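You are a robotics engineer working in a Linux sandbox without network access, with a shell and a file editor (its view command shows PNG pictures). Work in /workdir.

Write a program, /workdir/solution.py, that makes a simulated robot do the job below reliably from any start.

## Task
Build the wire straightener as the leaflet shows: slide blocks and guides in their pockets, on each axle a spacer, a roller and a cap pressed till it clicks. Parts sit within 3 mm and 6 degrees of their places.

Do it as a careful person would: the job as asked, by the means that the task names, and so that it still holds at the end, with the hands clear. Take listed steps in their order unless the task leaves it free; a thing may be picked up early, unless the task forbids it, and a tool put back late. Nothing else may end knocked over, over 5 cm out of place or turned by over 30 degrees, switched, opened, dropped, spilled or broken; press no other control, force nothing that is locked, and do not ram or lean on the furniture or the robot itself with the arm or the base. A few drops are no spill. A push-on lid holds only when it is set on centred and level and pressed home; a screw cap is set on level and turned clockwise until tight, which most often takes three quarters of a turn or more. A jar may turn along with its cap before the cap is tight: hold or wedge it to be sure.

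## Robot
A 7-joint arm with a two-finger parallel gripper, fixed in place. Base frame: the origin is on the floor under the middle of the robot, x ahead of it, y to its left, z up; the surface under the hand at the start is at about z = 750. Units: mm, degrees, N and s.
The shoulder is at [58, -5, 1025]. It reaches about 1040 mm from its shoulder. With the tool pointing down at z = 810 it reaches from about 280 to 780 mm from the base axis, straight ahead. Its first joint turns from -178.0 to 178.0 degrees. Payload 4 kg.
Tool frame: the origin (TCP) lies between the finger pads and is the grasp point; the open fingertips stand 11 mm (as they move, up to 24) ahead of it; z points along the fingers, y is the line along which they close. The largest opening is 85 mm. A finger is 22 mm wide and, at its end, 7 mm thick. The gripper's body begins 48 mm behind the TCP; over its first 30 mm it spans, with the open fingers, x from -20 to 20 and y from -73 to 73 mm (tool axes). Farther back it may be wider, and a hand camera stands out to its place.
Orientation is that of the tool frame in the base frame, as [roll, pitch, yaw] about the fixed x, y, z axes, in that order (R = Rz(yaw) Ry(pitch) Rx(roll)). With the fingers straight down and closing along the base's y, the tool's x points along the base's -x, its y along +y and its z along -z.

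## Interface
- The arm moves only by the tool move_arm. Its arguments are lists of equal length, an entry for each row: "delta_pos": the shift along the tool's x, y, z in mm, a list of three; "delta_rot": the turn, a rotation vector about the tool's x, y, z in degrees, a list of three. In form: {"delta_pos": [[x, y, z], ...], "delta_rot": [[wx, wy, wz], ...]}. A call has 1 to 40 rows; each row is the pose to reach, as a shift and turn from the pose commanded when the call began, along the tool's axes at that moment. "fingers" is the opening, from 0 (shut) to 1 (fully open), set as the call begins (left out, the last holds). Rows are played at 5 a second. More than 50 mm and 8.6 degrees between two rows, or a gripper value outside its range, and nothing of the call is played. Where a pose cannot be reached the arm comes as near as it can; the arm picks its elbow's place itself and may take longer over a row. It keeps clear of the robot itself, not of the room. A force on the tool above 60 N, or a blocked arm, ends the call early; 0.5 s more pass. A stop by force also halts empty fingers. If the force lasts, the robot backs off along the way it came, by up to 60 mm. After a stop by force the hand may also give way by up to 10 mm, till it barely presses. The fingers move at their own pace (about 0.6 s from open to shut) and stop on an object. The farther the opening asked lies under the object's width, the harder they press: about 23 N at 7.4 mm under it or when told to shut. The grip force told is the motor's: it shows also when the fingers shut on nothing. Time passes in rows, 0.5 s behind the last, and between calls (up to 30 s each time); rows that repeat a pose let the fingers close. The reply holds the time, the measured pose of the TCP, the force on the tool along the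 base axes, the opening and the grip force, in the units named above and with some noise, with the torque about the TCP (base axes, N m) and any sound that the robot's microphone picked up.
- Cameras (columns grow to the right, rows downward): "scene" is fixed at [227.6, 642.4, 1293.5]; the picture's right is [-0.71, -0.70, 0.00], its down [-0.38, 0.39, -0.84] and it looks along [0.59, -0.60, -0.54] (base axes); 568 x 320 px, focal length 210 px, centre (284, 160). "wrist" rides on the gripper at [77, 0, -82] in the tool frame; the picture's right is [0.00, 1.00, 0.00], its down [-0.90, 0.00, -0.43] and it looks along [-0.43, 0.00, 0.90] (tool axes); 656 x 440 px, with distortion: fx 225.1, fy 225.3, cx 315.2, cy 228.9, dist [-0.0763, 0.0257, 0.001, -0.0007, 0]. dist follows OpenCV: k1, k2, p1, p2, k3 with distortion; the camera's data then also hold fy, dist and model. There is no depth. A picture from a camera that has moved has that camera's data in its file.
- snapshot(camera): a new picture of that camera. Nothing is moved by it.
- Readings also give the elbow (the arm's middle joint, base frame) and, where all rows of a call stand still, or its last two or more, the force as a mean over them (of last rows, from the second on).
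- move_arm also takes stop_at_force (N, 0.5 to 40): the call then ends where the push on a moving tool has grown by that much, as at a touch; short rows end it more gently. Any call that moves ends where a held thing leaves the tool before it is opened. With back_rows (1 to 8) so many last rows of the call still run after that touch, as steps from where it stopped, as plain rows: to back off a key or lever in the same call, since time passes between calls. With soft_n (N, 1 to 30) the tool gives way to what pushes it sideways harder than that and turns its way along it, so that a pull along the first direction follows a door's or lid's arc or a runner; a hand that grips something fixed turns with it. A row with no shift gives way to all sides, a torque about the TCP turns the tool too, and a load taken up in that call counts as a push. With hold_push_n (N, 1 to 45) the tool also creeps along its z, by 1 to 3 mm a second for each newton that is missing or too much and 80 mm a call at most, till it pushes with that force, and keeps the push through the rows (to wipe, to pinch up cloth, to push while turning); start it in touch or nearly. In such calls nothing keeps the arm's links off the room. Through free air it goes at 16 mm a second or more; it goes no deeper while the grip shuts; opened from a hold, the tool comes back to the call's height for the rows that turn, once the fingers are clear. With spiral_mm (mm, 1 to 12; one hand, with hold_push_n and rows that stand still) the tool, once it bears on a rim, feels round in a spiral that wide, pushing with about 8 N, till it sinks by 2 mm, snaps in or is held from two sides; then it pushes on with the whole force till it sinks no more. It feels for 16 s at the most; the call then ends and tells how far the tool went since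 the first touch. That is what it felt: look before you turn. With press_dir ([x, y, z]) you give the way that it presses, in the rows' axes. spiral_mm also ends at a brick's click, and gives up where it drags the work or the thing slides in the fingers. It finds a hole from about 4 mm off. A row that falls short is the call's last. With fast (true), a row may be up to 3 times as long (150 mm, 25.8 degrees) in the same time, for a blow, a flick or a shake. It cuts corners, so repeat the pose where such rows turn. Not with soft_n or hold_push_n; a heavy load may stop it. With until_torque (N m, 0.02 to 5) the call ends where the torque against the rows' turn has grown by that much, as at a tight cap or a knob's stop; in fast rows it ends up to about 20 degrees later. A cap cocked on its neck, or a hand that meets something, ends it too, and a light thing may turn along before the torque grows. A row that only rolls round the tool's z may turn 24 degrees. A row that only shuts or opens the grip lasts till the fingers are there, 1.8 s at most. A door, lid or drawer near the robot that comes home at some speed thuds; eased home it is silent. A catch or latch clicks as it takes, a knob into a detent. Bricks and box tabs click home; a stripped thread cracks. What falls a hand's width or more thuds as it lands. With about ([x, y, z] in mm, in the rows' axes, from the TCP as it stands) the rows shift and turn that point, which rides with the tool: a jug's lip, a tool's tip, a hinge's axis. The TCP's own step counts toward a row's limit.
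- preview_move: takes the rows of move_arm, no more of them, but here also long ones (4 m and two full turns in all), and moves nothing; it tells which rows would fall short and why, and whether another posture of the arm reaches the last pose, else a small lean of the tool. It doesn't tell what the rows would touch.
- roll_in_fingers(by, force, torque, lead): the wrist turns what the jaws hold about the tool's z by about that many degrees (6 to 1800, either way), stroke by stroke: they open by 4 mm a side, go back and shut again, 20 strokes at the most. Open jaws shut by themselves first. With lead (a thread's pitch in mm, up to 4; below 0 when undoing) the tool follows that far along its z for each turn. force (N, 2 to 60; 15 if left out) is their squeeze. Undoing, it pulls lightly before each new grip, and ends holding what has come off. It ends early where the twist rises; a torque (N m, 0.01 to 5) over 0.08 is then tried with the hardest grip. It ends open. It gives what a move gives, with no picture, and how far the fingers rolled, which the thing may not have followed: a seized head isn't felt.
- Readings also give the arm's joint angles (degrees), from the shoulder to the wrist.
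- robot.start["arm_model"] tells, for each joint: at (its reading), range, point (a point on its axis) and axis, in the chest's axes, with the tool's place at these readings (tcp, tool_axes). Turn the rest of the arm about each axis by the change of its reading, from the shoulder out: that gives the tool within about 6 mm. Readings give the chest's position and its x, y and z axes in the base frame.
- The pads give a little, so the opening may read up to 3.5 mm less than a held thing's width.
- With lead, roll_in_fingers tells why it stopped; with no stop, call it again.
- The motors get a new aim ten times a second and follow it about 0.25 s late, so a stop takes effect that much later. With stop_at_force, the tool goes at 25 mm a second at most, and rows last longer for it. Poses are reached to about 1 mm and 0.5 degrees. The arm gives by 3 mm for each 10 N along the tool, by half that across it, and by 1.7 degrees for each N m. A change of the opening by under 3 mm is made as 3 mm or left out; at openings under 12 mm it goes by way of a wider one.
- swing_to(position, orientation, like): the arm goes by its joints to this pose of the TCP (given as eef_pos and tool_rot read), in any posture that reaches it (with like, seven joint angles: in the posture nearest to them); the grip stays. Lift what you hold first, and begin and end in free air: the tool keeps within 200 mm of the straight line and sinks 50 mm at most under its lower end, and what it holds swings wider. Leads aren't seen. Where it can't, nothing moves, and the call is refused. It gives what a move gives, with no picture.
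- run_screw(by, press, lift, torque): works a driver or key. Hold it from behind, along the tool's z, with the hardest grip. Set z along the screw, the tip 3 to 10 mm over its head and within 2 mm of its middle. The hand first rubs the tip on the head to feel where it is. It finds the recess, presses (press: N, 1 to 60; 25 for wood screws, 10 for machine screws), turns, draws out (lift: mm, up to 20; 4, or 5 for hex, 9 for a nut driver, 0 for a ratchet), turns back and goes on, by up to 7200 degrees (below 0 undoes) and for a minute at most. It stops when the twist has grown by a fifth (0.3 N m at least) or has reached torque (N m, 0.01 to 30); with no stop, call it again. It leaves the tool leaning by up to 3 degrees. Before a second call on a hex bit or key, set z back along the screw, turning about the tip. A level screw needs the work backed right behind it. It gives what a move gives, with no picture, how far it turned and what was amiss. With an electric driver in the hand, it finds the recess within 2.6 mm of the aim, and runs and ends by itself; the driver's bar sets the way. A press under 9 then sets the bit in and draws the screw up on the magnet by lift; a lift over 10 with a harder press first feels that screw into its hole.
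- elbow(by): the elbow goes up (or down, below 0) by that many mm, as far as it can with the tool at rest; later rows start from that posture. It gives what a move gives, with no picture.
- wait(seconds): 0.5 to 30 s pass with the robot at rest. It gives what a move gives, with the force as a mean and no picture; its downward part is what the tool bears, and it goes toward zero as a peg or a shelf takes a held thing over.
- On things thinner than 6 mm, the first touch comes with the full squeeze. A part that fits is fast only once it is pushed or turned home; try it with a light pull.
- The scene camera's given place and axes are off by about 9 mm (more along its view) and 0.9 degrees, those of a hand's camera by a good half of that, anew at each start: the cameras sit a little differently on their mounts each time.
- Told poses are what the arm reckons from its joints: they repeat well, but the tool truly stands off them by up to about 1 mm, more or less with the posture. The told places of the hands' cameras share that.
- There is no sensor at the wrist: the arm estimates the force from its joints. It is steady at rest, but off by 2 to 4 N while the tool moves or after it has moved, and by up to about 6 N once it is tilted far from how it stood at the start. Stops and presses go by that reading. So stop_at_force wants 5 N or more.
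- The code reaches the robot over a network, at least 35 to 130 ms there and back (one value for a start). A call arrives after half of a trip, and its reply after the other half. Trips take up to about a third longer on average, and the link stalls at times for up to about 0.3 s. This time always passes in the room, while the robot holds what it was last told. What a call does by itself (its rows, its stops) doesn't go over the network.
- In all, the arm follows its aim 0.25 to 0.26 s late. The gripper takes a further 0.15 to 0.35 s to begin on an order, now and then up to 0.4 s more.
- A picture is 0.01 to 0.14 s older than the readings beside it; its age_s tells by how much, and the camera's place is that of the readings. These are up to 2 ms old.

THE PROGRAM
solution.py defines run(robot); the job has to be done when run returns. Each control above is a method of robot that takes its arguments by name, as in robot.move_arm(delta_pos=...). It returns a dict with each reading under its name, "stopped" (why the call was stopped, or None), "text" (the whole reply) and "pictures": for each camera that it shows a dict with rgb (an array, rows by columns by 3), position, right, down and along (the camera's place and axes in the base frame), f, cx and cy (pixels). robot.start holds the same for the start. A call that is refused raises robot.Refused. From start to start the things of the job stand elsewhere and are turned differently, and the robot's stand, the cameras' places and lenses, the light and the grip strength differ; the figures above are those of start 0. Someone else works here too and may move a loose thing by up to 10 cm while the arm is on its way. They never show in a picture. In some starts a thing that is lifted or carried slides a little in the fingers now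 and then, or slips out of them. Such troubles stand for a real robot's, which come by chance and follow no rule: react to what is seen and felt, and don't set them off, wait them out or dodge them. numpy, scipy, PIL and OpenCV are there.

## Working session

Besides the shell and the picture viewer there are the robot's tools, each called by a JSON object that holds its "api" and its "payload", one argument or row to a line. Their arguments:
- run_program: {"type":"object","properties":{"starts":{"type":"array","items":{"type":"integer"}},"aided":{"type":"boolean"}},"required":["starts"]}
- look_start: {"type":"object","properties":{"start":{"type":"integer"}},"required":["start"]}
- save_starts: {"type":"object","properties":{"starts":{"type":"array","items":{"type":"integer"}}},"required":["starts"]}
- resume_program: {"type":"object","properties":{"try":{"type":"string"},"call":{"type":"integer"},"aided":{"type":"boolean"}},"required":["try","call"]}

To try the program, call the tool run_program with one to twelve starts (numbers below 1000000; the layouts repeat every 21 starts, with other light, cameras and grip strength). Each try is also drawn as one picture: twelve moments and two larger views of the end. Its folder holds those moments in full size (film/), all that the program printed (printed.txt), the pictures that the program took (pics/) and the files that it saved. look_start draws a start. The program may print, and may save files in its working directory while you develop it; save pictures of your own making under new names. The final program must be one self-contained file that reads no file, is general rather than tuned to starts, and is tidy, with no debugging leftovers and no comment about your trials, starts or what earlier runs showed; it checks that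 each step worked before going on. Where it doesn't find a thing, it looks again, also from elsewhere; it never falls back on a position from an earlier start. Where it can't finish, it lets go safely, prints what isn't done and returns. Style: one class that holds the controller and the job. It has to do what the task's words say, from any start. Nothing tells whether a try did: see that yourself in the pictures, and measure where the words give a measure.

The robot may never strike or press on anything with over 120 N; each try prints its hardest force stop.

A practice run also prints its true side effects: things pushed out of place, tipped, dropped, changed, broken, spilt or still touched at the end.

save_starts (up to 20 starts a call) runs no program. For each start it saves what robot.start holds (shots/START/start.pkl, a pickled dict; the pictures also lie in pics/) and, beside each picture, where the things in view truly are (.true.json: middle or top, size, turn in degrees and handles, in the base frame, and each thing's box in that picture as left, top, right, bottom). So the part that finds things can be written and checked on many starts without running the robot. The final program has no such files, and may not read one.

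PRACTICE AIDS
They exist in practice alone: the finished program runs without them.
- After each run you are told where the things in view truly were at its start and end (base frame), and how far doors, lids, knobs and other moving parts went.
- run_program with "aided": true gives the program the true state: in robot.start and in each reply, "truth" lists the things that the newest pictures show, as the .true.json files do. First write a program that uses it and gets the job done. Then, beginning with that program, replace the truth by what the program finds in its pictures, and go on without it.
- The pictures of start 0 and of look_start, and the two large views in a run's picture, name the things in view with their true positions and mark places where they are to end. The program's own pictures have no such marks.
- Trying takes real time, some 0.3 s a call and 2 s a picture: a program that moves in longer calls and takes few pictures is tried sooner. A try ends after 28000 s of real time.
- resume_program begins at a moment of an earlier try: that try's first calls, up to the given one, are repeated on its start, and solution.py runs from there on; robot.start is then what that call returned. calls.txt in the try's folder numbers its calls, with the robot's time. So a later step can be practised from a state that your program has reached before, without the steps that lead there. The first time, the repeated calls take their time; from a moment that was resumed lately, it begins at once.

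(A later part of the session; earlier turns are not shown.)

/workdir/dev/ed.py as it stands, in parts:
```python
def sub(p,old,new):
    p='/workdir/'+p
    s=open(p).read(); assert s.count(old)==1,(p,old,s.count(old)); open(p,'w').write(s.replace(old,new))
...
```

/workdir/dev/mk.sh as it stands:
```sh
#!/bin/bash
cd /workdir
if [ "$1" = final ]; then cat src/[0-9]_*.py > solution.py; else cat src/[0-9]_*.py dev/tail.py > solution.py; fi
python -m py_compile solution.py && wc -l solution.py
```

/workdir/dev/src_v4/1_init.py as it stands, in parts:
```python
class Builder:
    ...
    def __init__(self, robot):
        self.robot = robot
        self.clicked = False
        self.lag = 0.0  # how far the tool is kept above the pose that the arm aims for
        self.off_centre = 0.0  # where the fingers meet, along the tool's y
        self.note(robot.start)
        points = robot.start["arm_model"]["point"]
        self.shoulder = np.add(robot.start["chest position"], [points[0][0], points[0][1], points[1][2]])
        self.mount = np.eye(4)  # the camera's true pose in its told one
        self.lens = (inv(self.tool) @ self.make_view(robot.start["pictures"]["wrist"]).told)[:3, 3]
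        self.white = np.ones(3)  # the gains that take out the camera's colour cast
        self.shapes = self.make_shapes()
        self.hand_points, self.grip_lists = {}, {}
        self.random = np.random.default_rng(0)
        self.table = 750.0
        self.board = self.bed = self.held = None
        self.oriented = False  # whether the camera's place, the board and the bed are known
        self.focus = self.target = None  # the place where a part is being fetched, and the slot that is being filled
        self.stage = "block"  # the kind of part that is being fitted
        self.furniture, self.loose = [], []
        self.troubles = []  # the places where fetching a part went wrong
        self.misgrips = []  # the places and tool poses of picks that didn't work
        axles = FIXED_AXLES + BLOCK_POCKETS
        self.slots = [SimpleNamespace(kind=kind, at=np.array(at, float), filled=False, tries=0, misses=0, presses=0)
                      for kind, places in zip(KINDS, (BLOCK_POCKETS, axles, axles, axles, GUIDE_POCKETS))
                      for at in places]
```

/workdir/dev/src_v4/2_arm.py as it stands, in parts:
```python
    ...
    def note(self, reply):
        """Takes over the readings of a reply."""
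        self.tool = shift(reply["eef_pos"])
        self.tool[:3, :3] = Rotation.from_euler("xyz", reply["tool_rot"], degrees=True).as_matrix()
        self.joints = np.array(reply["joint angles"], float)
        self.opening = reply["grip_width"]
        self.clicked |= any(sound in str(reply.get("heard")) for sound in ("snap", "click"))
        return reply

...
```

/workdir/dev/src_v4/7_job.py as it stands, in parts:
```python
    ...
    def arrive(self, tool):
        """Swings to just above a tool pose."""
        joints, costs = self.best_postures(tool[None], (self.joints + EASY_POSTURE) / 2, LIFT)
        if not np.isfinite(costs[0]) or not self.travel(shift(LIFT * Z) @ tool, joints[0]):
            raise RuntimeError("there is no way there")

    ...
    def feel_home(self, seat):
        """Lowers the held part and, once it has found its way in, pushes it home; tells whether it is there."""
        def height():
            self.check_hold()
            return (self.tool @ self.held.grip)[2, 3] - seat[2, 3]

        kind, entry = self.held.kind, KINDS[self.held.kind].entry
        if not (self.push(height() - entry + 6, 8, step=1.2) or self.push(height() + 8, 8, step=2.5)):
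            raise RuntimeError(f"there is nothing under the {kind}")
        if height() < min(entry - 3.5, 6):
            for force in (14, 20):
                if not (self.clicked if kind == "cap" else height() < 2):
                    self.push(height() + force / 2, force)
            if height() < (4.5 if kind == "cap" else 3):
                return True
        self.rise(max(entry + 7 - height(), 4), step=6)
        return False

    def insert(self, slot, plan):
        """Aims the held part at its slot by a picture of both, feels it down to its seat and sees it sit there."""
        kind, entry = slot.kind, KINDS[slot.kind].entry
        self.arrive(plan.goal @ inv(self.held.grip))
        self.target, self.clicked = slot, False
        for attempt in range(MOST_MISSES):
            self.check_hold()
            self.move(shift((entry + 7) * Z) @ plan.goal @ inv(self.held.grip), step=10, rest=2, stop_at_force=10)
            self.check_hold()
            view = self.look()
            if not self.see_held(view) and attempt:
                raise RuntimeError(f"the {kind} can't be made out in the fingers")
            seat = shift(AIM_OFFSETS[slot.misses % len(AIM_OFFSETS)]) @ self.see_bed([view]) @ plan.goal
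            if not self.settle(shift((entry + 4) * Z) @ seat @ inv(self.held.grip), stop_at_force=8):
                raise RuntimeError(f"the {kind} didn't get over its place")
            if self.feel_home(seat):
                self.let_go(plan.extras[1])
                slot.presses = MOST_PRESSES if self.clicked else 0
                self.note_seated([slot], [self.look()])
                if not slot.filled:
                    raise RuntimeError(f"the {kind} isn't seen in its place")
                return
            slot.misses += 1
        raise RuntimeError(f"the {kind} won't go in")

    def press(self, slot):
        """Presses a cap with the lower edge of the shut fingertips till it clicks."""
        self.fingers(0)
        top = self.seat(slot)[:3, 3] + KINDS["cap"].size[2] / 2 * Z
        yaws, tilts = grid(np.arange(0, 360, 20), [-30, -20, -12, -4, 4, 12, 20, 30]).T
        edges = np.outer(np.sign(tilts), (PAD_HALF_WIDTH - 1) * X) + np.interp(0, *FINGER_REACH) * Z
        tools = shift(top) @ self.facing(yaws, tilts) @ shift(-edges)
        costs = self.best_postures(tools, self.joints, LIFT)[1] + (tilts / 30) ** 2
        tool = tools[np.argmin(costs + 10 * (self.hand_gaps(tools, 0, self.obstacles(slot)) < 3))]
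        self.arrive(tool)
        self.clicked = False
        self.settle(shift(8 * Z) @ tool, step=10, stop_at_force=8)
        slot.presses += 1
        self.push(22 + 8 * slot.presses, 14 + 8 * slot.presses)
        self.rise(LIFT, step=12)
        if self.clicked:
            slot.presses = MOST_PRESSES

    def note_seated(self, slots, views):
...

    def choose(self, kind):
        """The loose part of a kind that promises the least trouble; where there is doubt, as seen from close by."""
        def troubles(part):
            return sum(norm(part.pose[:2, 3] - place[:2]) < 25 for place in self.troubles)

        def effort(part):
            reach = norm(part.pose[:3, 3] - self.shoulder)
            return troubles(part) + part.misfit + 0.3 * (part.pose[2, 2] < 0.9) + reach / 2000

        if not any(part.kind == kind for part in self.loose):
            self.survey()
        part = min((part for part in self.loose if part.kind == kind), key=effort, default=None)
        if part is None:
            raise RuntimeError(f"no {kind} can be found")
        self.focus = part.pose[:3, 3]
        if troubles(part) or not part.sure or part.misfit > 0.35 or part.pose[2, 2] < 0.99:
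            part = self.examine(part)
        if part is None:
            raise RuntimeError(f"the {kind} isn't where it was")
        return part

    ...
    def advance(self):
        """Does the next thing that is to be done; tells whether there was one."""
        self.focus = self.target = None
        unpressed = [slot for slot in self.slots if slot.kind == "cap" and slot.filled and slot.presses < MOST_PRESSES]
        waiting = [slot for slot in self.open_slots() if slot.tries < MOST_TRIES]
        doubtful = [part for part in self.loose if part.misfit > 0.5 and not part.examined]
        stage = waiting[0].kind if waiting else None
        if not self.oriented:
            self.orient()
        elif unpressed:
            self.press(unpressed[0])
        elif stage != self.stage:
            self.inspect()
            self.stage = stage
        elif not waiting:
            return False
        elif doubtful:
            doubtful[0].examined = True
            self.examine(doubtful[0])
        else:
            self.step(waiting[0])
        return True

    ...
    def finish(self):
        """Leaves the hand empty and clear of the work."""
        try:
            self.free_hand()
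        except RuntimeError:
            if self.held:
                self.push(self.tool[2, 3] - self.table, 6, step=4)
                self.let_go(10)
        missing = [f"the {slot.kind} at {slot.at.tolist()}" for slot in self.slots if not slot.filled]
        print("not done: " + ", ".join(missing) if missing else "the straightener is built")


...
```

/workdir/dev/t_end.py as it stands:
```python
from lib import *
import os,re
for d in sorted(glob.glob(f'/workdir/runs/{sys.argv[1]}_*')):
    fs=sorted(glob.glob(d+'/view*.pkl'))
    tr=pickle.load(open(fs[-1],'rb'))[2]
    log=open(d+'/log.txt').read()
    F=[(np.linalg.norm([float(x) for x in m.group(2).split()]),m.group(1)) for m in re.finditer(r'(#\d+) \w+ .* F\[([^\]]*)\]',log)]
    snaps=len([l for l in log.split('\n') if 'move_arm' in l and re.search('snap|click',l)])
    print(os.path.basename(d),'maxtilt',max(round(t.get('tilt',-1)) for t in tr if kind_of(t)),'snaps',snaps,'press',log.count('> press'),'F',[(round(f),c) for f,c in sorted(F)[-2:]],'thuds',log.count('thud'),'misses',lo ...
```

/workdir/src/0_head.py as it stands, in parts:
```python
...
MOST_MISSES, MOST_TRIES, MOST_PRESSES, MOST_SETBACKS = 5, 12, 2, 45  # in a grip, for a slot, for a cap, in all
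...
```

View /tmp/a.png

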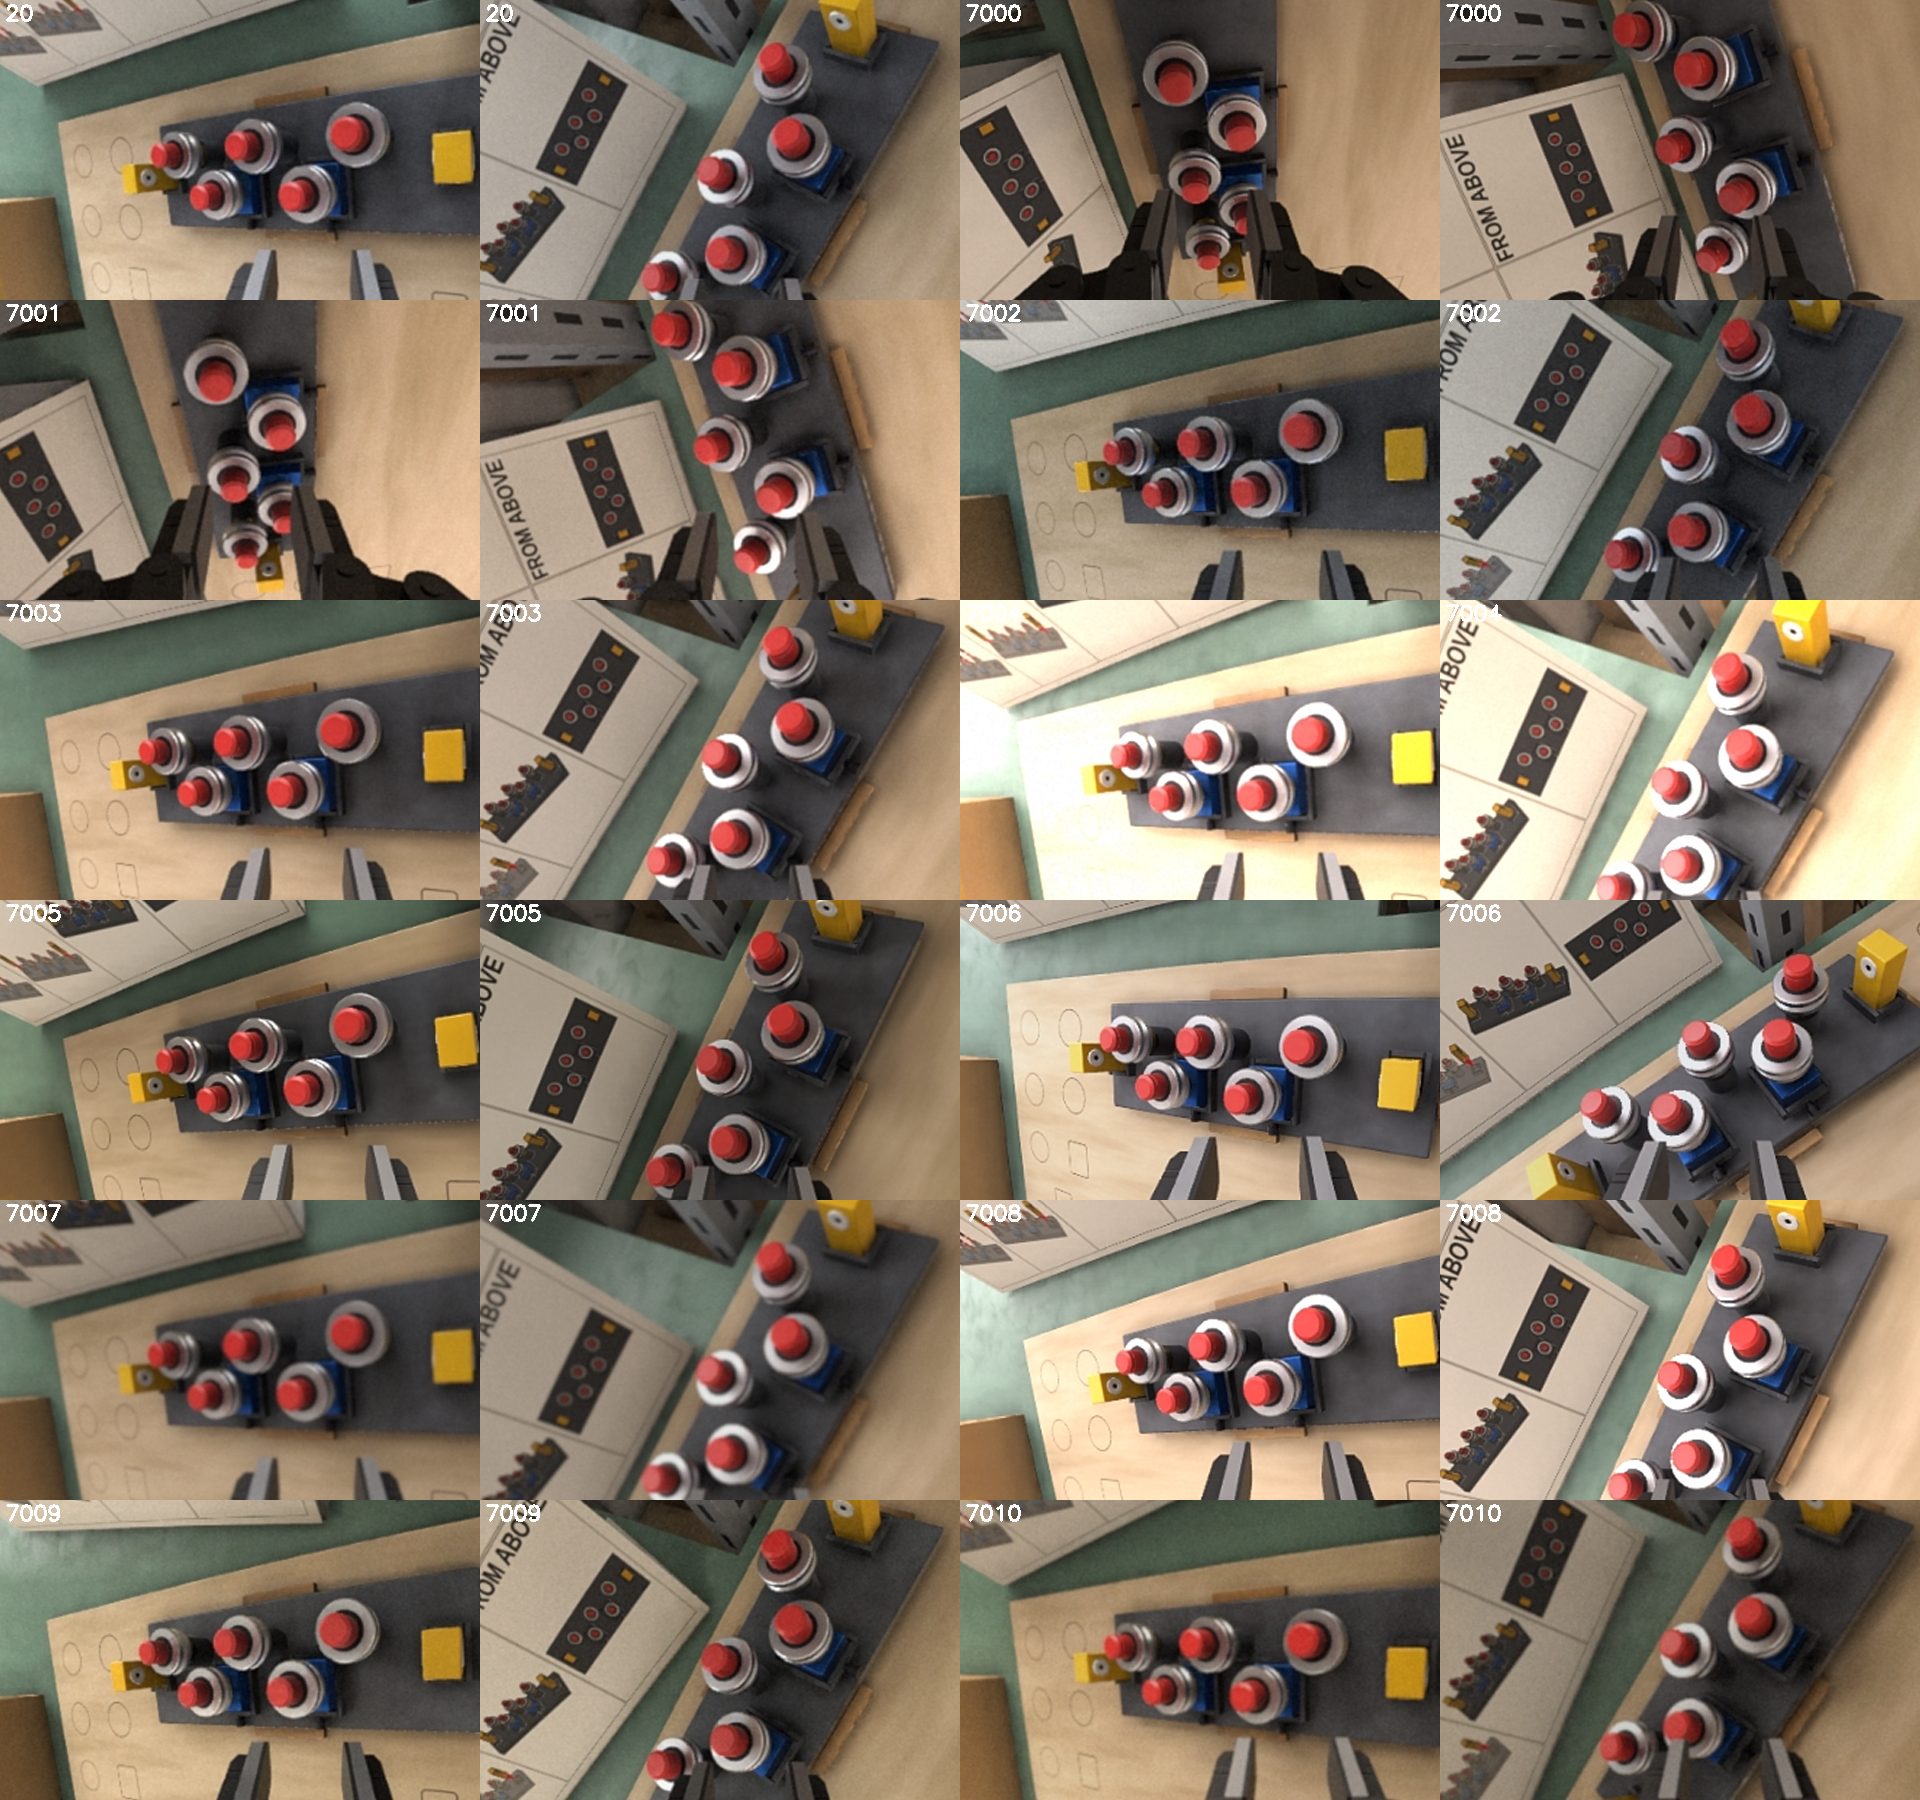

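```bash
cd /workdir/dev; python - <<'E'
from ed import *
sub('src/1_init.py',"        self.clicked = False\n","        self.focus = self.target = None  # the place where a part is being fetched, and the slot that is being filled\n")
sub('src/1_init.py',"""are known
        self.focus = self.target = None  # the place where a part is being fetched, and the slot that is being filled
""","are known\n")
sub('src/1_init.py',"filled=False, tries=0, misses=0, presses=0)","filled=False, clicked=False,\n                                      tries=0, misses=0, presses=0)")
sub('src/2_arm.py',"""        self.clicked |= any(sound in str(reply.get("heard")) for sound in ("snap", "click"))
""","""        if self.target and any(sound in str(reply.get("heard")) for sound in ("snap", "click")):
            self.target.clicked = True
""")
J='src/7_job.py'
sub(J,"(self.clicked if kind","(self.target.clicked if kind")
sub(J,"self.target, self.clicked = slot, False","self.target, slot.clicked, slot.presses = slot, False, 0")
sub(J,"                slot.presses = MOST_PRESSES if self.clicked else 0\n","")
sub(J,"""        self.arrive(tool)
        self.clicked = False
""","""        self.arrive(tool)
        self.target = slot
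""")
sub(J,"""        if self.clicked:
            slot.presses = MOST_PRESSES
""","")
sub(J,"""        unpressed = [slot for slot in self.slots if slot.kind == "cap" and slot.filled and slot.presses < MOST_PRESSES]
""","""        unpressed = [slot for slot in self.silent_caps() if slot.presses < MOST_PRESSES]
""")
sub(J,"""    def choose(self, kind):""",'''    def silent_caps(self):
        """The slots whose caps are on but haven't been heard to click."""
        return [slot for slot in self.slots if slot.kind == "cap" and slot.filled and not slot.clicked]

    def choose(self, kind):''')
sub(J,"""if not slot.filled]
        print(""","""if not slot.filled]
        missing += [f"the click of the cap at {slot.at.tolist()}" for slot in self.silent_caps()]
        print(""")
E
cd ..; grep -n "clicked" src/*.py; dev/mk.sh; awk 'length>120' src/*.py; cat src/1_init.py
```

```text
src/1_init.py:26:        self.slots = [SimpleNamespace(kind=kind, at=np.array(at, float), filled=False, clicked=False,
src/2_arm.py:10:            self.target.clicked = True
src/7_job.py:118:                if not (self.target.clicked if kind == "cap" else height() < 2):
src/7_job.py:129:        self.target, slot.clicked, slot.presses = slot, False, 0
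src/7_job.py:200:        return [slot for slot in self.slots if slot.kind == "cap" and slot.filled and not slot.clicked]
1616 solution.py
class Builder:
    """The controller and the job."""

    def __init__(self, robot):
        self.robot = robot
        self.focus = self.target = None  # the place where a part is being fetched, and the slot that is being filled
        self.lag = 0.0  # how far the tool is kept above the pose that the arm aims for
        self.off_centre = 0.0  # where the fingers meet, along the tool's y
        self.note(robot.start)
        points = robot.start["arm_model"]["point"]
        self.shoulder = np.add(robot.start["chest position"], [points[0][0], points[0][1], points[1][2]])
        self.mount = np.eye(4)  # the camera's true pose in its told one
        self.lens = (inv(self.tool) @ self.make_view(robot.start["pictures"]["wrist"]).told)[:3, 3]
        self.white = np.ones(3)  # the gains that take out the camera's colour cast
        self.shapes = self.make_shapes()
        self.hand_points, self.grip_lists = {}, {}
        self.random = np.random.default_rng(0)
        self.table = 750.0
        self.board = self.bed = self.held = None
        self.oriented = False  # whether the camera's place, the board and the bed are known
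        self.stage = "block"  # the kind of part that is being fitted
        self.furniture, self.loose = [], []
        self.troubles = []  # the places where fetching a part went wrong
        self.misgrips = []  # the places and tool poses of picks that didn't work
        axles = FIXED_AXLES + BLOCK_POCKETS
        self.slots = [SimpleNamespace(kind=kind, at=np.array(at, float), filled=False, clicked=False,
                                      tries=0, misses=0, presses=0)
                      for kind, places in zip(KINDS, (BLOCK_POCKETS, axles, axles, axles, GUIDE_POCKETS))
                      for at in places]
```

{"api": "run_program", "payload": {
  "starts": [7001,7007],
  "aided": true
}}

```text
start 7001: the program ran to its end; ended at 1054 s after 585 calls; force stops 0; side effects: none; picture: runs/033_start7001/film.png
truly, at the start (base frame, mm): blue slide block middle [677.0, 298.0, 786.0], turned 141.0 degrees; blue slide block middle [522.0, 223.0, 786.0], turned 66.0 degrees; yellow wire guide middle [461.0, -64.0, 784.0], turned 5.0 degrees; yellow wire guide middle [735.0, -208.0, 784.0], turned 169.0 degrees; brass spacer middle [534.0, -136.0, 767.0], turned -24.0 degrees; grooved steel roller middle [791.0, 455.0, 756.0], turned 166.0 degrees; brass spacer middle [533.0, -227.0, 767.0], turned -132.0 degrees; grooved steel roller middle [522.0, 171.0, 768.0], turned -63.0 degrees; brass spacer middle [467.0, 84.0, 767.0], turned -161.0 degrees; grooved steel roller middle [627.0, 431.0, 756.0], turned 21.0 degrees; brass spacer middle [539.0, -58.0, 767.0], turned -143.0 degrees; grooved steel roller middle [553.0, 418.0, 764.0], turned 103.0 degrees; brass spacer middle [743.0, -118.0, 767.0], turned 90.0 degrees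; grooved steel roller middle [488.0, 370.0, 768.0], turned 93.0 degrees; red axle cap middle [534.0, 75.0, 768.0], turned -119.0 degrees; red axle cap middle [532.0, -14.0, 768.0], turned -15.0 degrees
truly, at the end (base frame, mm): blue slide block middle [721.0, 47.0, 800.0], turned 90.0 degrees; blue slide block middle [721.0, 113.0, 800.0], turned 90.0 degrees; yellow wire guide middle [736.0, 192.0, 798.0], turned 90.0 degrees; yellow wire guide middle [736.0, -32.0, 798.0], turned -90.0 degrees; grooved steel roller middle [721.0, 113.0, 810.0], turned 180.0 degrees; grooved steel roller middle [750.0, 146.0, 810.0], turned -37.0 degrees; grooved steel roller middle [750.0, 14.0, 810.0], turned -47.0 degrees; grooved steel roller middle [721.0, 48.0, 810.0], turned -155.0 degrees; grooved steel roller middle [750.0, 80.0, 810.0], turned 47.0 degrees; red axle cap middle [750.0, 80.0, 823.0], turned -84.0 degrees; red axle cap middle [750.0, 146.0, 823.0], turned 30.0 degrees; red axle cap middle [750.0, 14.0, 823.0], turned 136.0 degrees; red axle cap middle [721.0, 47.0, 823.0], turned 146.0 degrees; red axle cap middle [721.0, 113.0, 823.0], turned 156.0 degrees; straightener bed middle [735.0, 80.0, 793.0], turned -90.0 degrees; straightener kit board middle [635.0, 80.0, 759.0], turned -90.0 degrees
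setback: the block isn't where it was
setback: a swing was cut short: the held thing left the tool; the commanded pose is now the measured one
the straightener is built
sim 1054s calls 585 pics 146 real 729s

start 7007: the program ran to its end; ended at 844 s after 479 calls; force stops 0; side effects: none; picture: runs/033_start7007/film.png
truly, at the start (base frame, mm): blue slide block middle [543.0, 248.0, 786.0], turned 141.0 degrees; blue slide block middle [478.0, 319.0, 786.0], turned 10.0 degrees; yellow wire guide middle [536.0, 373.0, 784.0], turned 16.0 degrees; yellow wire guide middle [463.0, 230.0, 784.0], turned 84.0 degrees; brass spacer middle [604.0, -155.0, 759.0], turned 0.0 degrees; grooved steel roller middle [602.0, 285.0, 768.0], turned -81.0 degrees; brass spacer middle [663.0, -63.0, 767.0], turned -59.0 degrees; grooved steel roller middle [455.0, 409.0, 765.0], turned 67.0 degrees; brass spacer middle [705.0, -184.0, 755.0], turned 27.0 degrees; grooved steel roller middle [636.0, 335.0, 768.0], turned 100.0 degrees; brass spacer middle [505.0, -103.0, 767.0], turned 42.0 degrees; grooved steel roller middle [605.0, 460.0, 768.0], turned 168.0 degrees; brass spacer middle [654.0, 67.0, 767.0], turned -158.0 degrees; grooved steel roller middle [516.0, 488.0, 768.0], turned -38.0 degrees; red axle cap middle [471.0, 72.0, 768.0], turned 64.0 degrees; red axle cap middle [468.0, 21.0, 768.0], turned 94.0 degrees
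truly, at the end (base frame, mm): blue slide block middle [721.0, 147.0, 800.0], turned 90.0 degrees; blue slide block middle [721.0, 213.0, 800.0], turned -91.0 degrees; yellow wire guide middle [736.0, 68.0, 798.0], turned -90.0 degrees; yellow wire guide middle [736.0, 292.0, 798.0], turned 90.0 degrees; grooved steel roller middle [750.0, 247.0, 810.0], turned -74.0 degrees; grooved steel roller middle [722.0, 147.0, 810.0], turned -119.0 degrees; grooved steel roller middle [721.0, 213.0, 810.0], turned 158.0 degrees; grooved steel roller middle [750.0, 114.0, 810.0], turned 130.0 degrees; grooved steel roller middle [750.0, 180.0, 810.0], turned -61.0 degrees; red axle cap middle [750.0, 180.0, 823.0], turned 111.0 degrees; red axle cap middle [750.0, 114.0, 823.0], turned 153.0 degrees; red axle cap middle [721.0, 213.0, 823.0], turned -145.0 degrees; red axle cap middle [750.0, 246.0, 823.0], turned 26.0 degrees; red axle cap middle [721.0, 147.0, 823.0], turned -73.0 degrees; straightener bed middle [736.0, 180.0, 793.0], turned -90.0 degrees; straightener kit board middle [635.0, 180.0, 759.0], turned -90.0 degrees
the straightener is built
sim 844s calls 479 pics 100 real 627s
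```

```bash
cd /workdir/dev; python t_end.py 033; grep -n "feel_home False\|! \|table " ../runs/033_start7001/log.txt | head -30; grep -n "fit b\(oard\|ed\) n15" ../runs/033_start7001/log.txt; awk 'NR>=75 && NR<=135' ../runs/032_start7001/calls.txt | tr '\n' ';' | cut -c1-1500
```

```text
033_start7001 maxtilt 0 snaps 5 press 0 F [(11, '#524'), (12, '#504')] thuds 0 misses 0
033_start7007 maxtilt 0 snaps 5 press 0 F [(32, '#448'), (32, '#458')] thuds 0 misses 2
6:  40.6 r43 #35 p17  table 749.7 mount [-0.   3.8  4.5]
39:  72.1 r70 #44 p17  table 749.9 mount [0.  3.8 4.4]
91: 117.5 r97 #67 p21   ! pick: the block isn't where it was
92: 117.5 r97 #67 p21  ! step: the block isn't where it was
371: 453.5 r332 #265 p58   ! set_down: a swing was cut short: the held thing left the tool; the commanded pose is now the measured one
372: 453.5 r332 #265 p58  ! step: a swing was cut short: the held thing left the tool; the commanded pose is now the measured one
398: 524.2 r395 #309 p79  table 749.9 mount [0.  3.8 4.4]
435: 620.1 r458 #360 p99  table 749.9 mount [0.  3.8 4.4]
2:  40.6 r36 #35 p17  fit board n15 d[ 9.2 -3.1 -0.6] r[-0.  0. -0.] m0.08
4:  40.6 r36 #35 p17  fit bed n15 d[ 6.8 -0.5 -0.1] r[-0. -0.  0.] m0.12
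35:  72.1 r63 #44 p17  fit board n15 d[-0.  -0.  -0.6] r[ 0.  0. -0.] m0.09
37:  72.1 r63 #44 p17  fit bed n15 d[ 6.8 -0.5 -0.1] r[ 0.  -0.1  0. ] m0.12
75 133.6 s move_arm;76 135.4 s move_arm;77 136.8 s move_arm;78 137.8 s swing_to;79 140.2 s swing_to;80 141.2 s swing_to;81 143.4 s move_arm;82 143.6 s snapshot;83 144.7 s move_arm;84 145.7 s move_arm;85 148.3 s move_arm;86 149.8 s move_arm;87 151.0 s move_arm;88 151.1 s snapshot;89 152.2 s move_arm;90 154.7 s move_arm;91 156.1 s move_arm;92 159.3 s move_arm;93 163.1 s move_arm;94 164.3 s move_arm;95 165.6 s move_arm;96 165.7 s snapshot;97 166.8 s move_arm;98 169.4 s move_arm;99 170.8 s move_arm;100 172.0 s move_arm;101 173.2 s move_arm;102 173.4 s snapshot;103 174.5 s move_arm;104 177.1 s move_arm;105 178.5 s move_arm;106 181.6 s move_arm;107 185.4 s move_arm;108 187.3 s move_arm;109 188.5 s move_arm;110 188.7 s snapshot;111 189.8 s move_arm;112 190.8 s move_arm;113 193.4 s move_arm;114 194.9 s move_arm;115 196.1 s move_arm;116 197.5 s move_arm;117 199.8 s move_arm;118 201.7 s swing_to;119 203.8 s move_arm;120 206.2 s move_arm;121 208.0 s move_arm;122 209.7 s move_arm;123 214.1 s swing_to;124 214.2 s snapshot;125 217.8 s swing_to;126 217.9 s snapshot;127 221.5 s swing_to;128 221.6 s snapshot;129 224.0 s swing_to;130 224.2 s snapshot;131 228.3 s swing_to;132 229.9 s swing_to;133 230.1 s snapshot;134 232.1 s move_arm;135 233.7 s swing_to;
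```

```bash
cd /workdir/dev; cat > t_p.py <<'E'
import sys,glob,cv2,numpy as np,os
d='/workdir/runs/032_start7001'
fs=sorted(glob.glob(d+'/pics/*_wrist.png'),key=lambda f:int(os.path.basename(f).split('_')[0]))
snaps=[l.split() for l in open(d+'/calls.txt') if 'snapshot' in l]
print(len(fs),len(snaps)); fs=fs[-len(snaps):]
print([(i,s[0]) for i,s in enumerate(snaps)][17:27],[(i,s[0]) for i,s in enumerate(snaps)][-26:])
ims=[]
for i in list(range(17,25))+list(range(len(fs)-22,len(fs)-6)):
    im=cv2.imread(fs[i])[170:380,190:460]; im=cv2.resize(im,None,fx=1.7,fy=1.7,interpolation=cv2.INTER_CUBIC)
    cv2.putText(im,snaps[i][0],(5,20),0,.7,(255,255,255),2); ims.append(im)
cv2.imwrite('/tmp/a.png',np.vstack([np.hstack(ims[i:i+4]) for i in range(0,len(ims),4)]))
E
python t_p.py
```

```text
129 128
[(17, '48'), (18, '56'), (19, '62'), (20, '68'), (21, '73'), (22, '82'), (23, '88'), (24, '96'), (25, '102'), (26, '110')] [(102, '518'), (103, '526'), (104, '528'), (105, '530'), (106, '532'), (107, '535'), (108, '544'), (109, '554'), (110, '563'), (111, '573'), (112, '582'), (113, '598'), (114, '600'), (115, '602'), (116, '604'), (117, '606'), (118, '611'), (119, '615'), (120, '622'), (121, '628'), (122, '634'), (123, '642'), (124, '648'), (125, '650'), (126, '652'), (127, '654')]
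```

View /tmp/a.png

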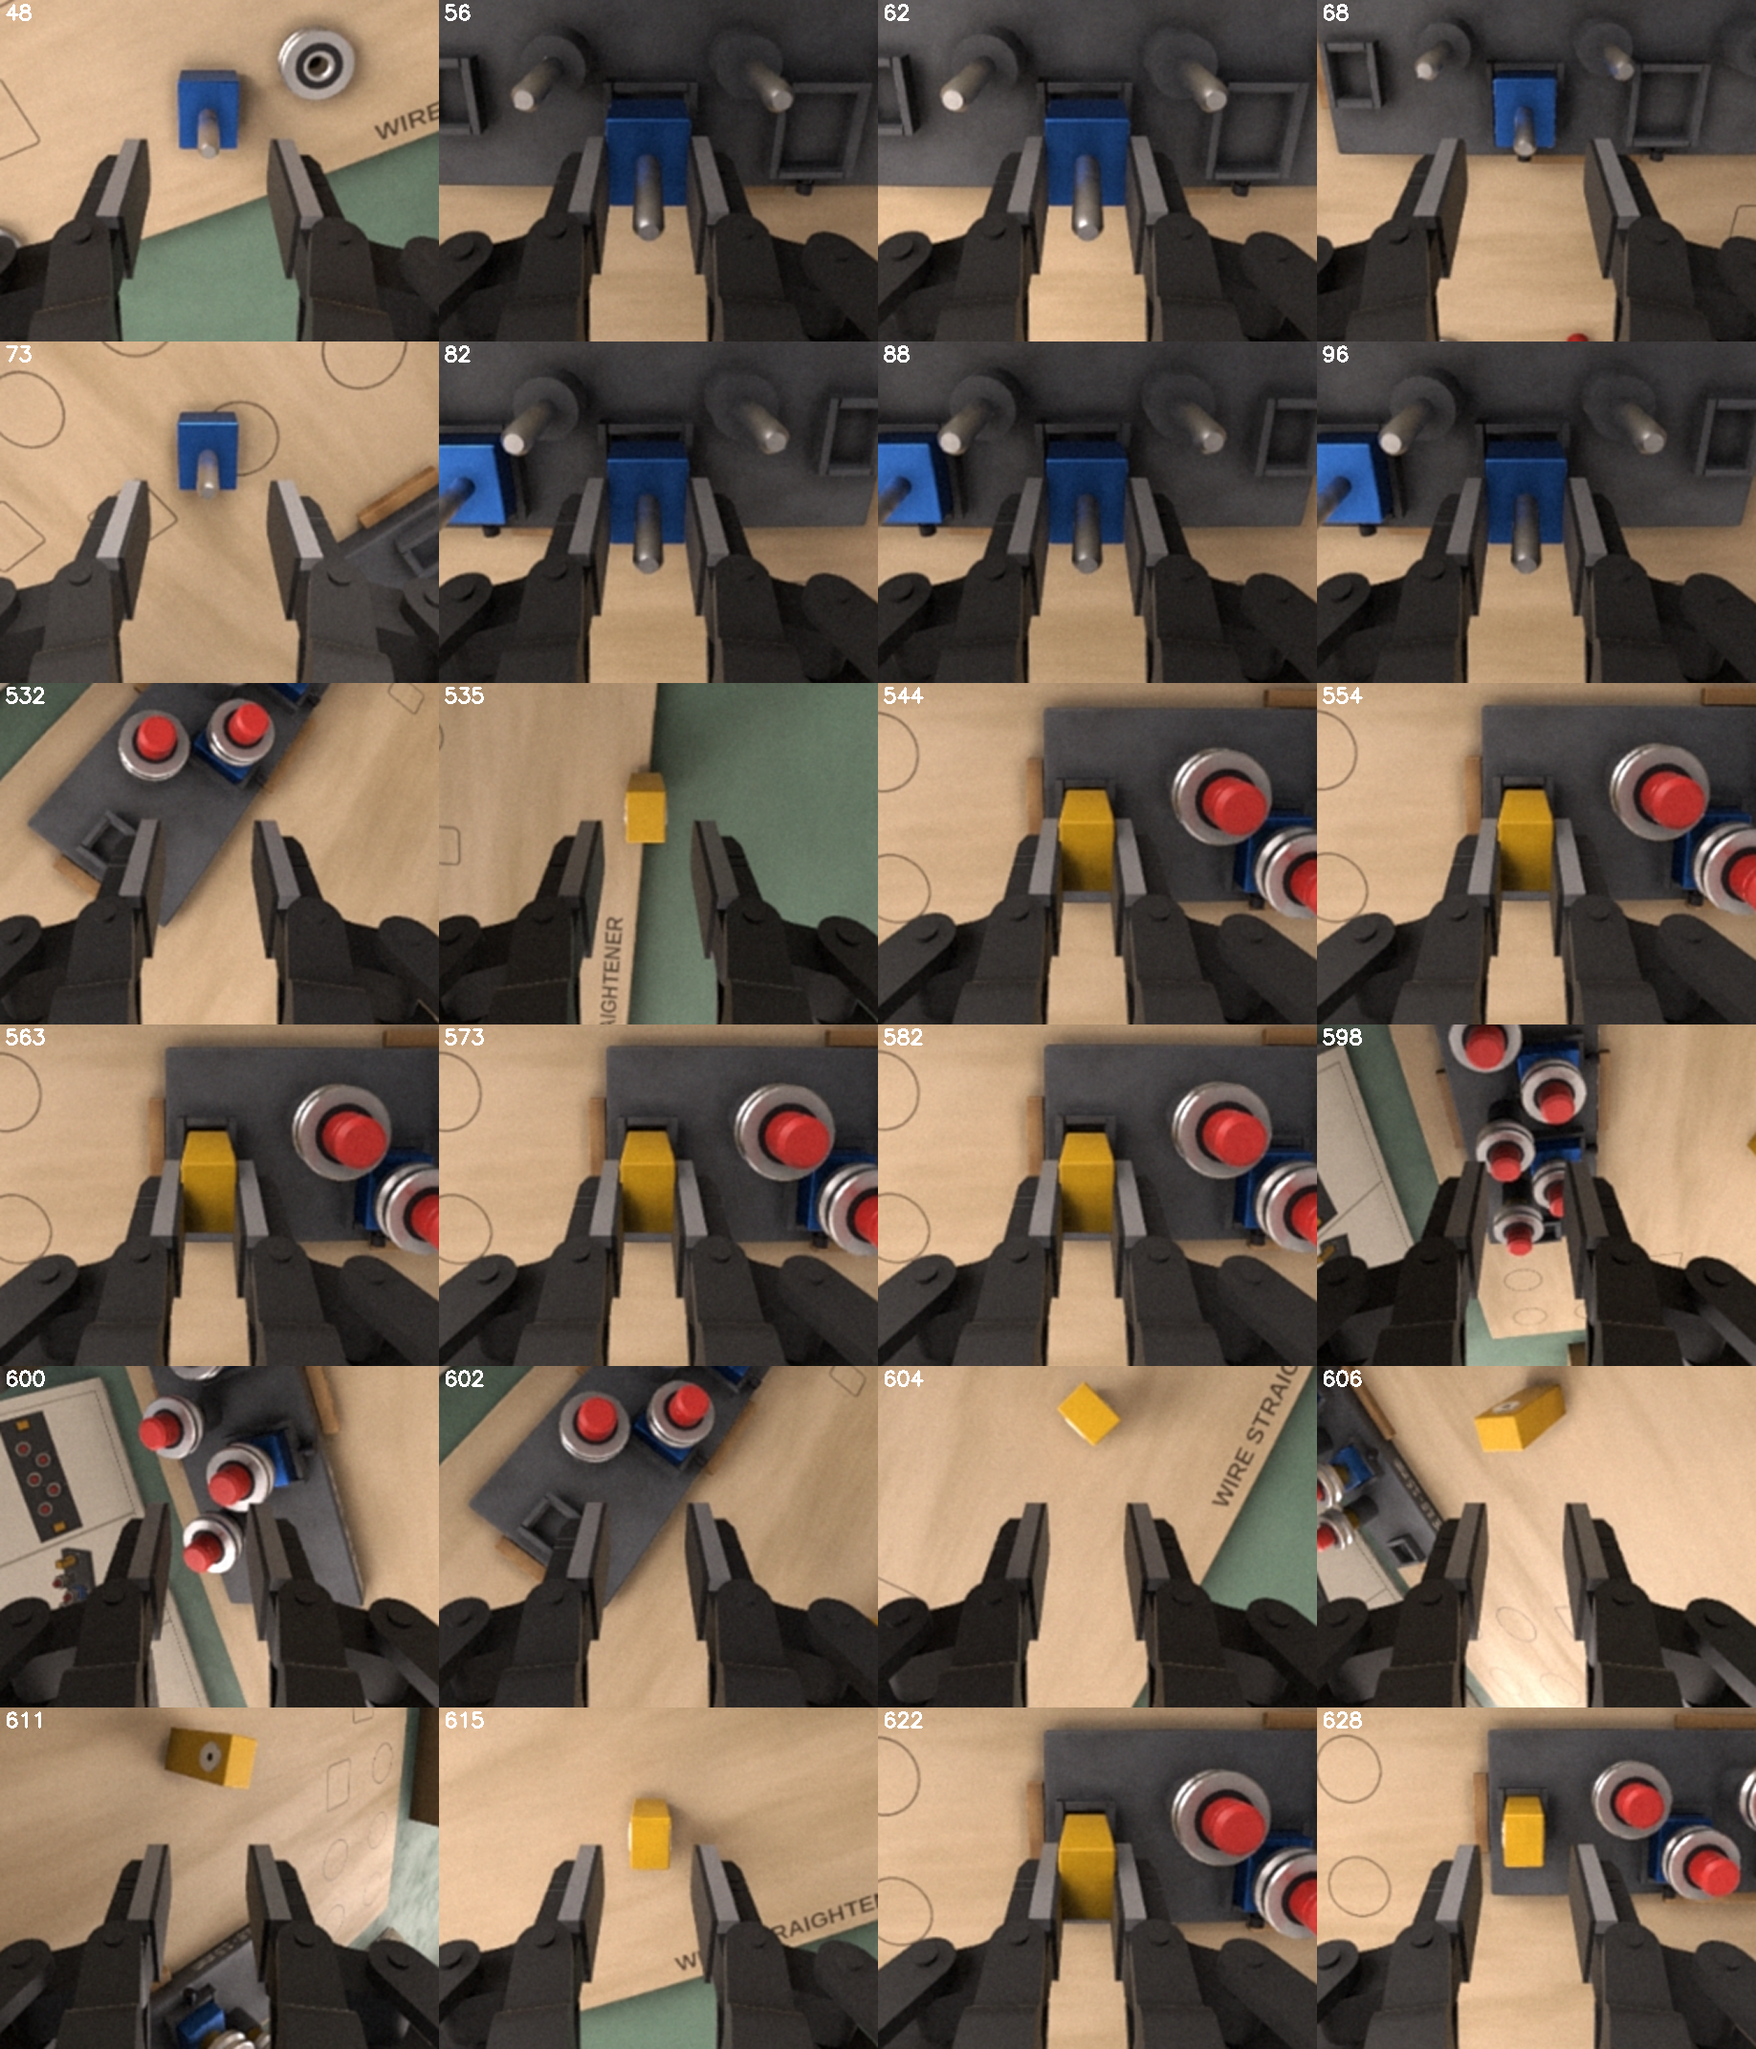

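```bash
cd /workdir; dev/mk.sh final; awk 'length>120' solution.py; grep -c "truth\|pickle\|_LOG" solution.py; cp solution.py dev/final_v2.py
```

```text
1501 solution.py
0
```

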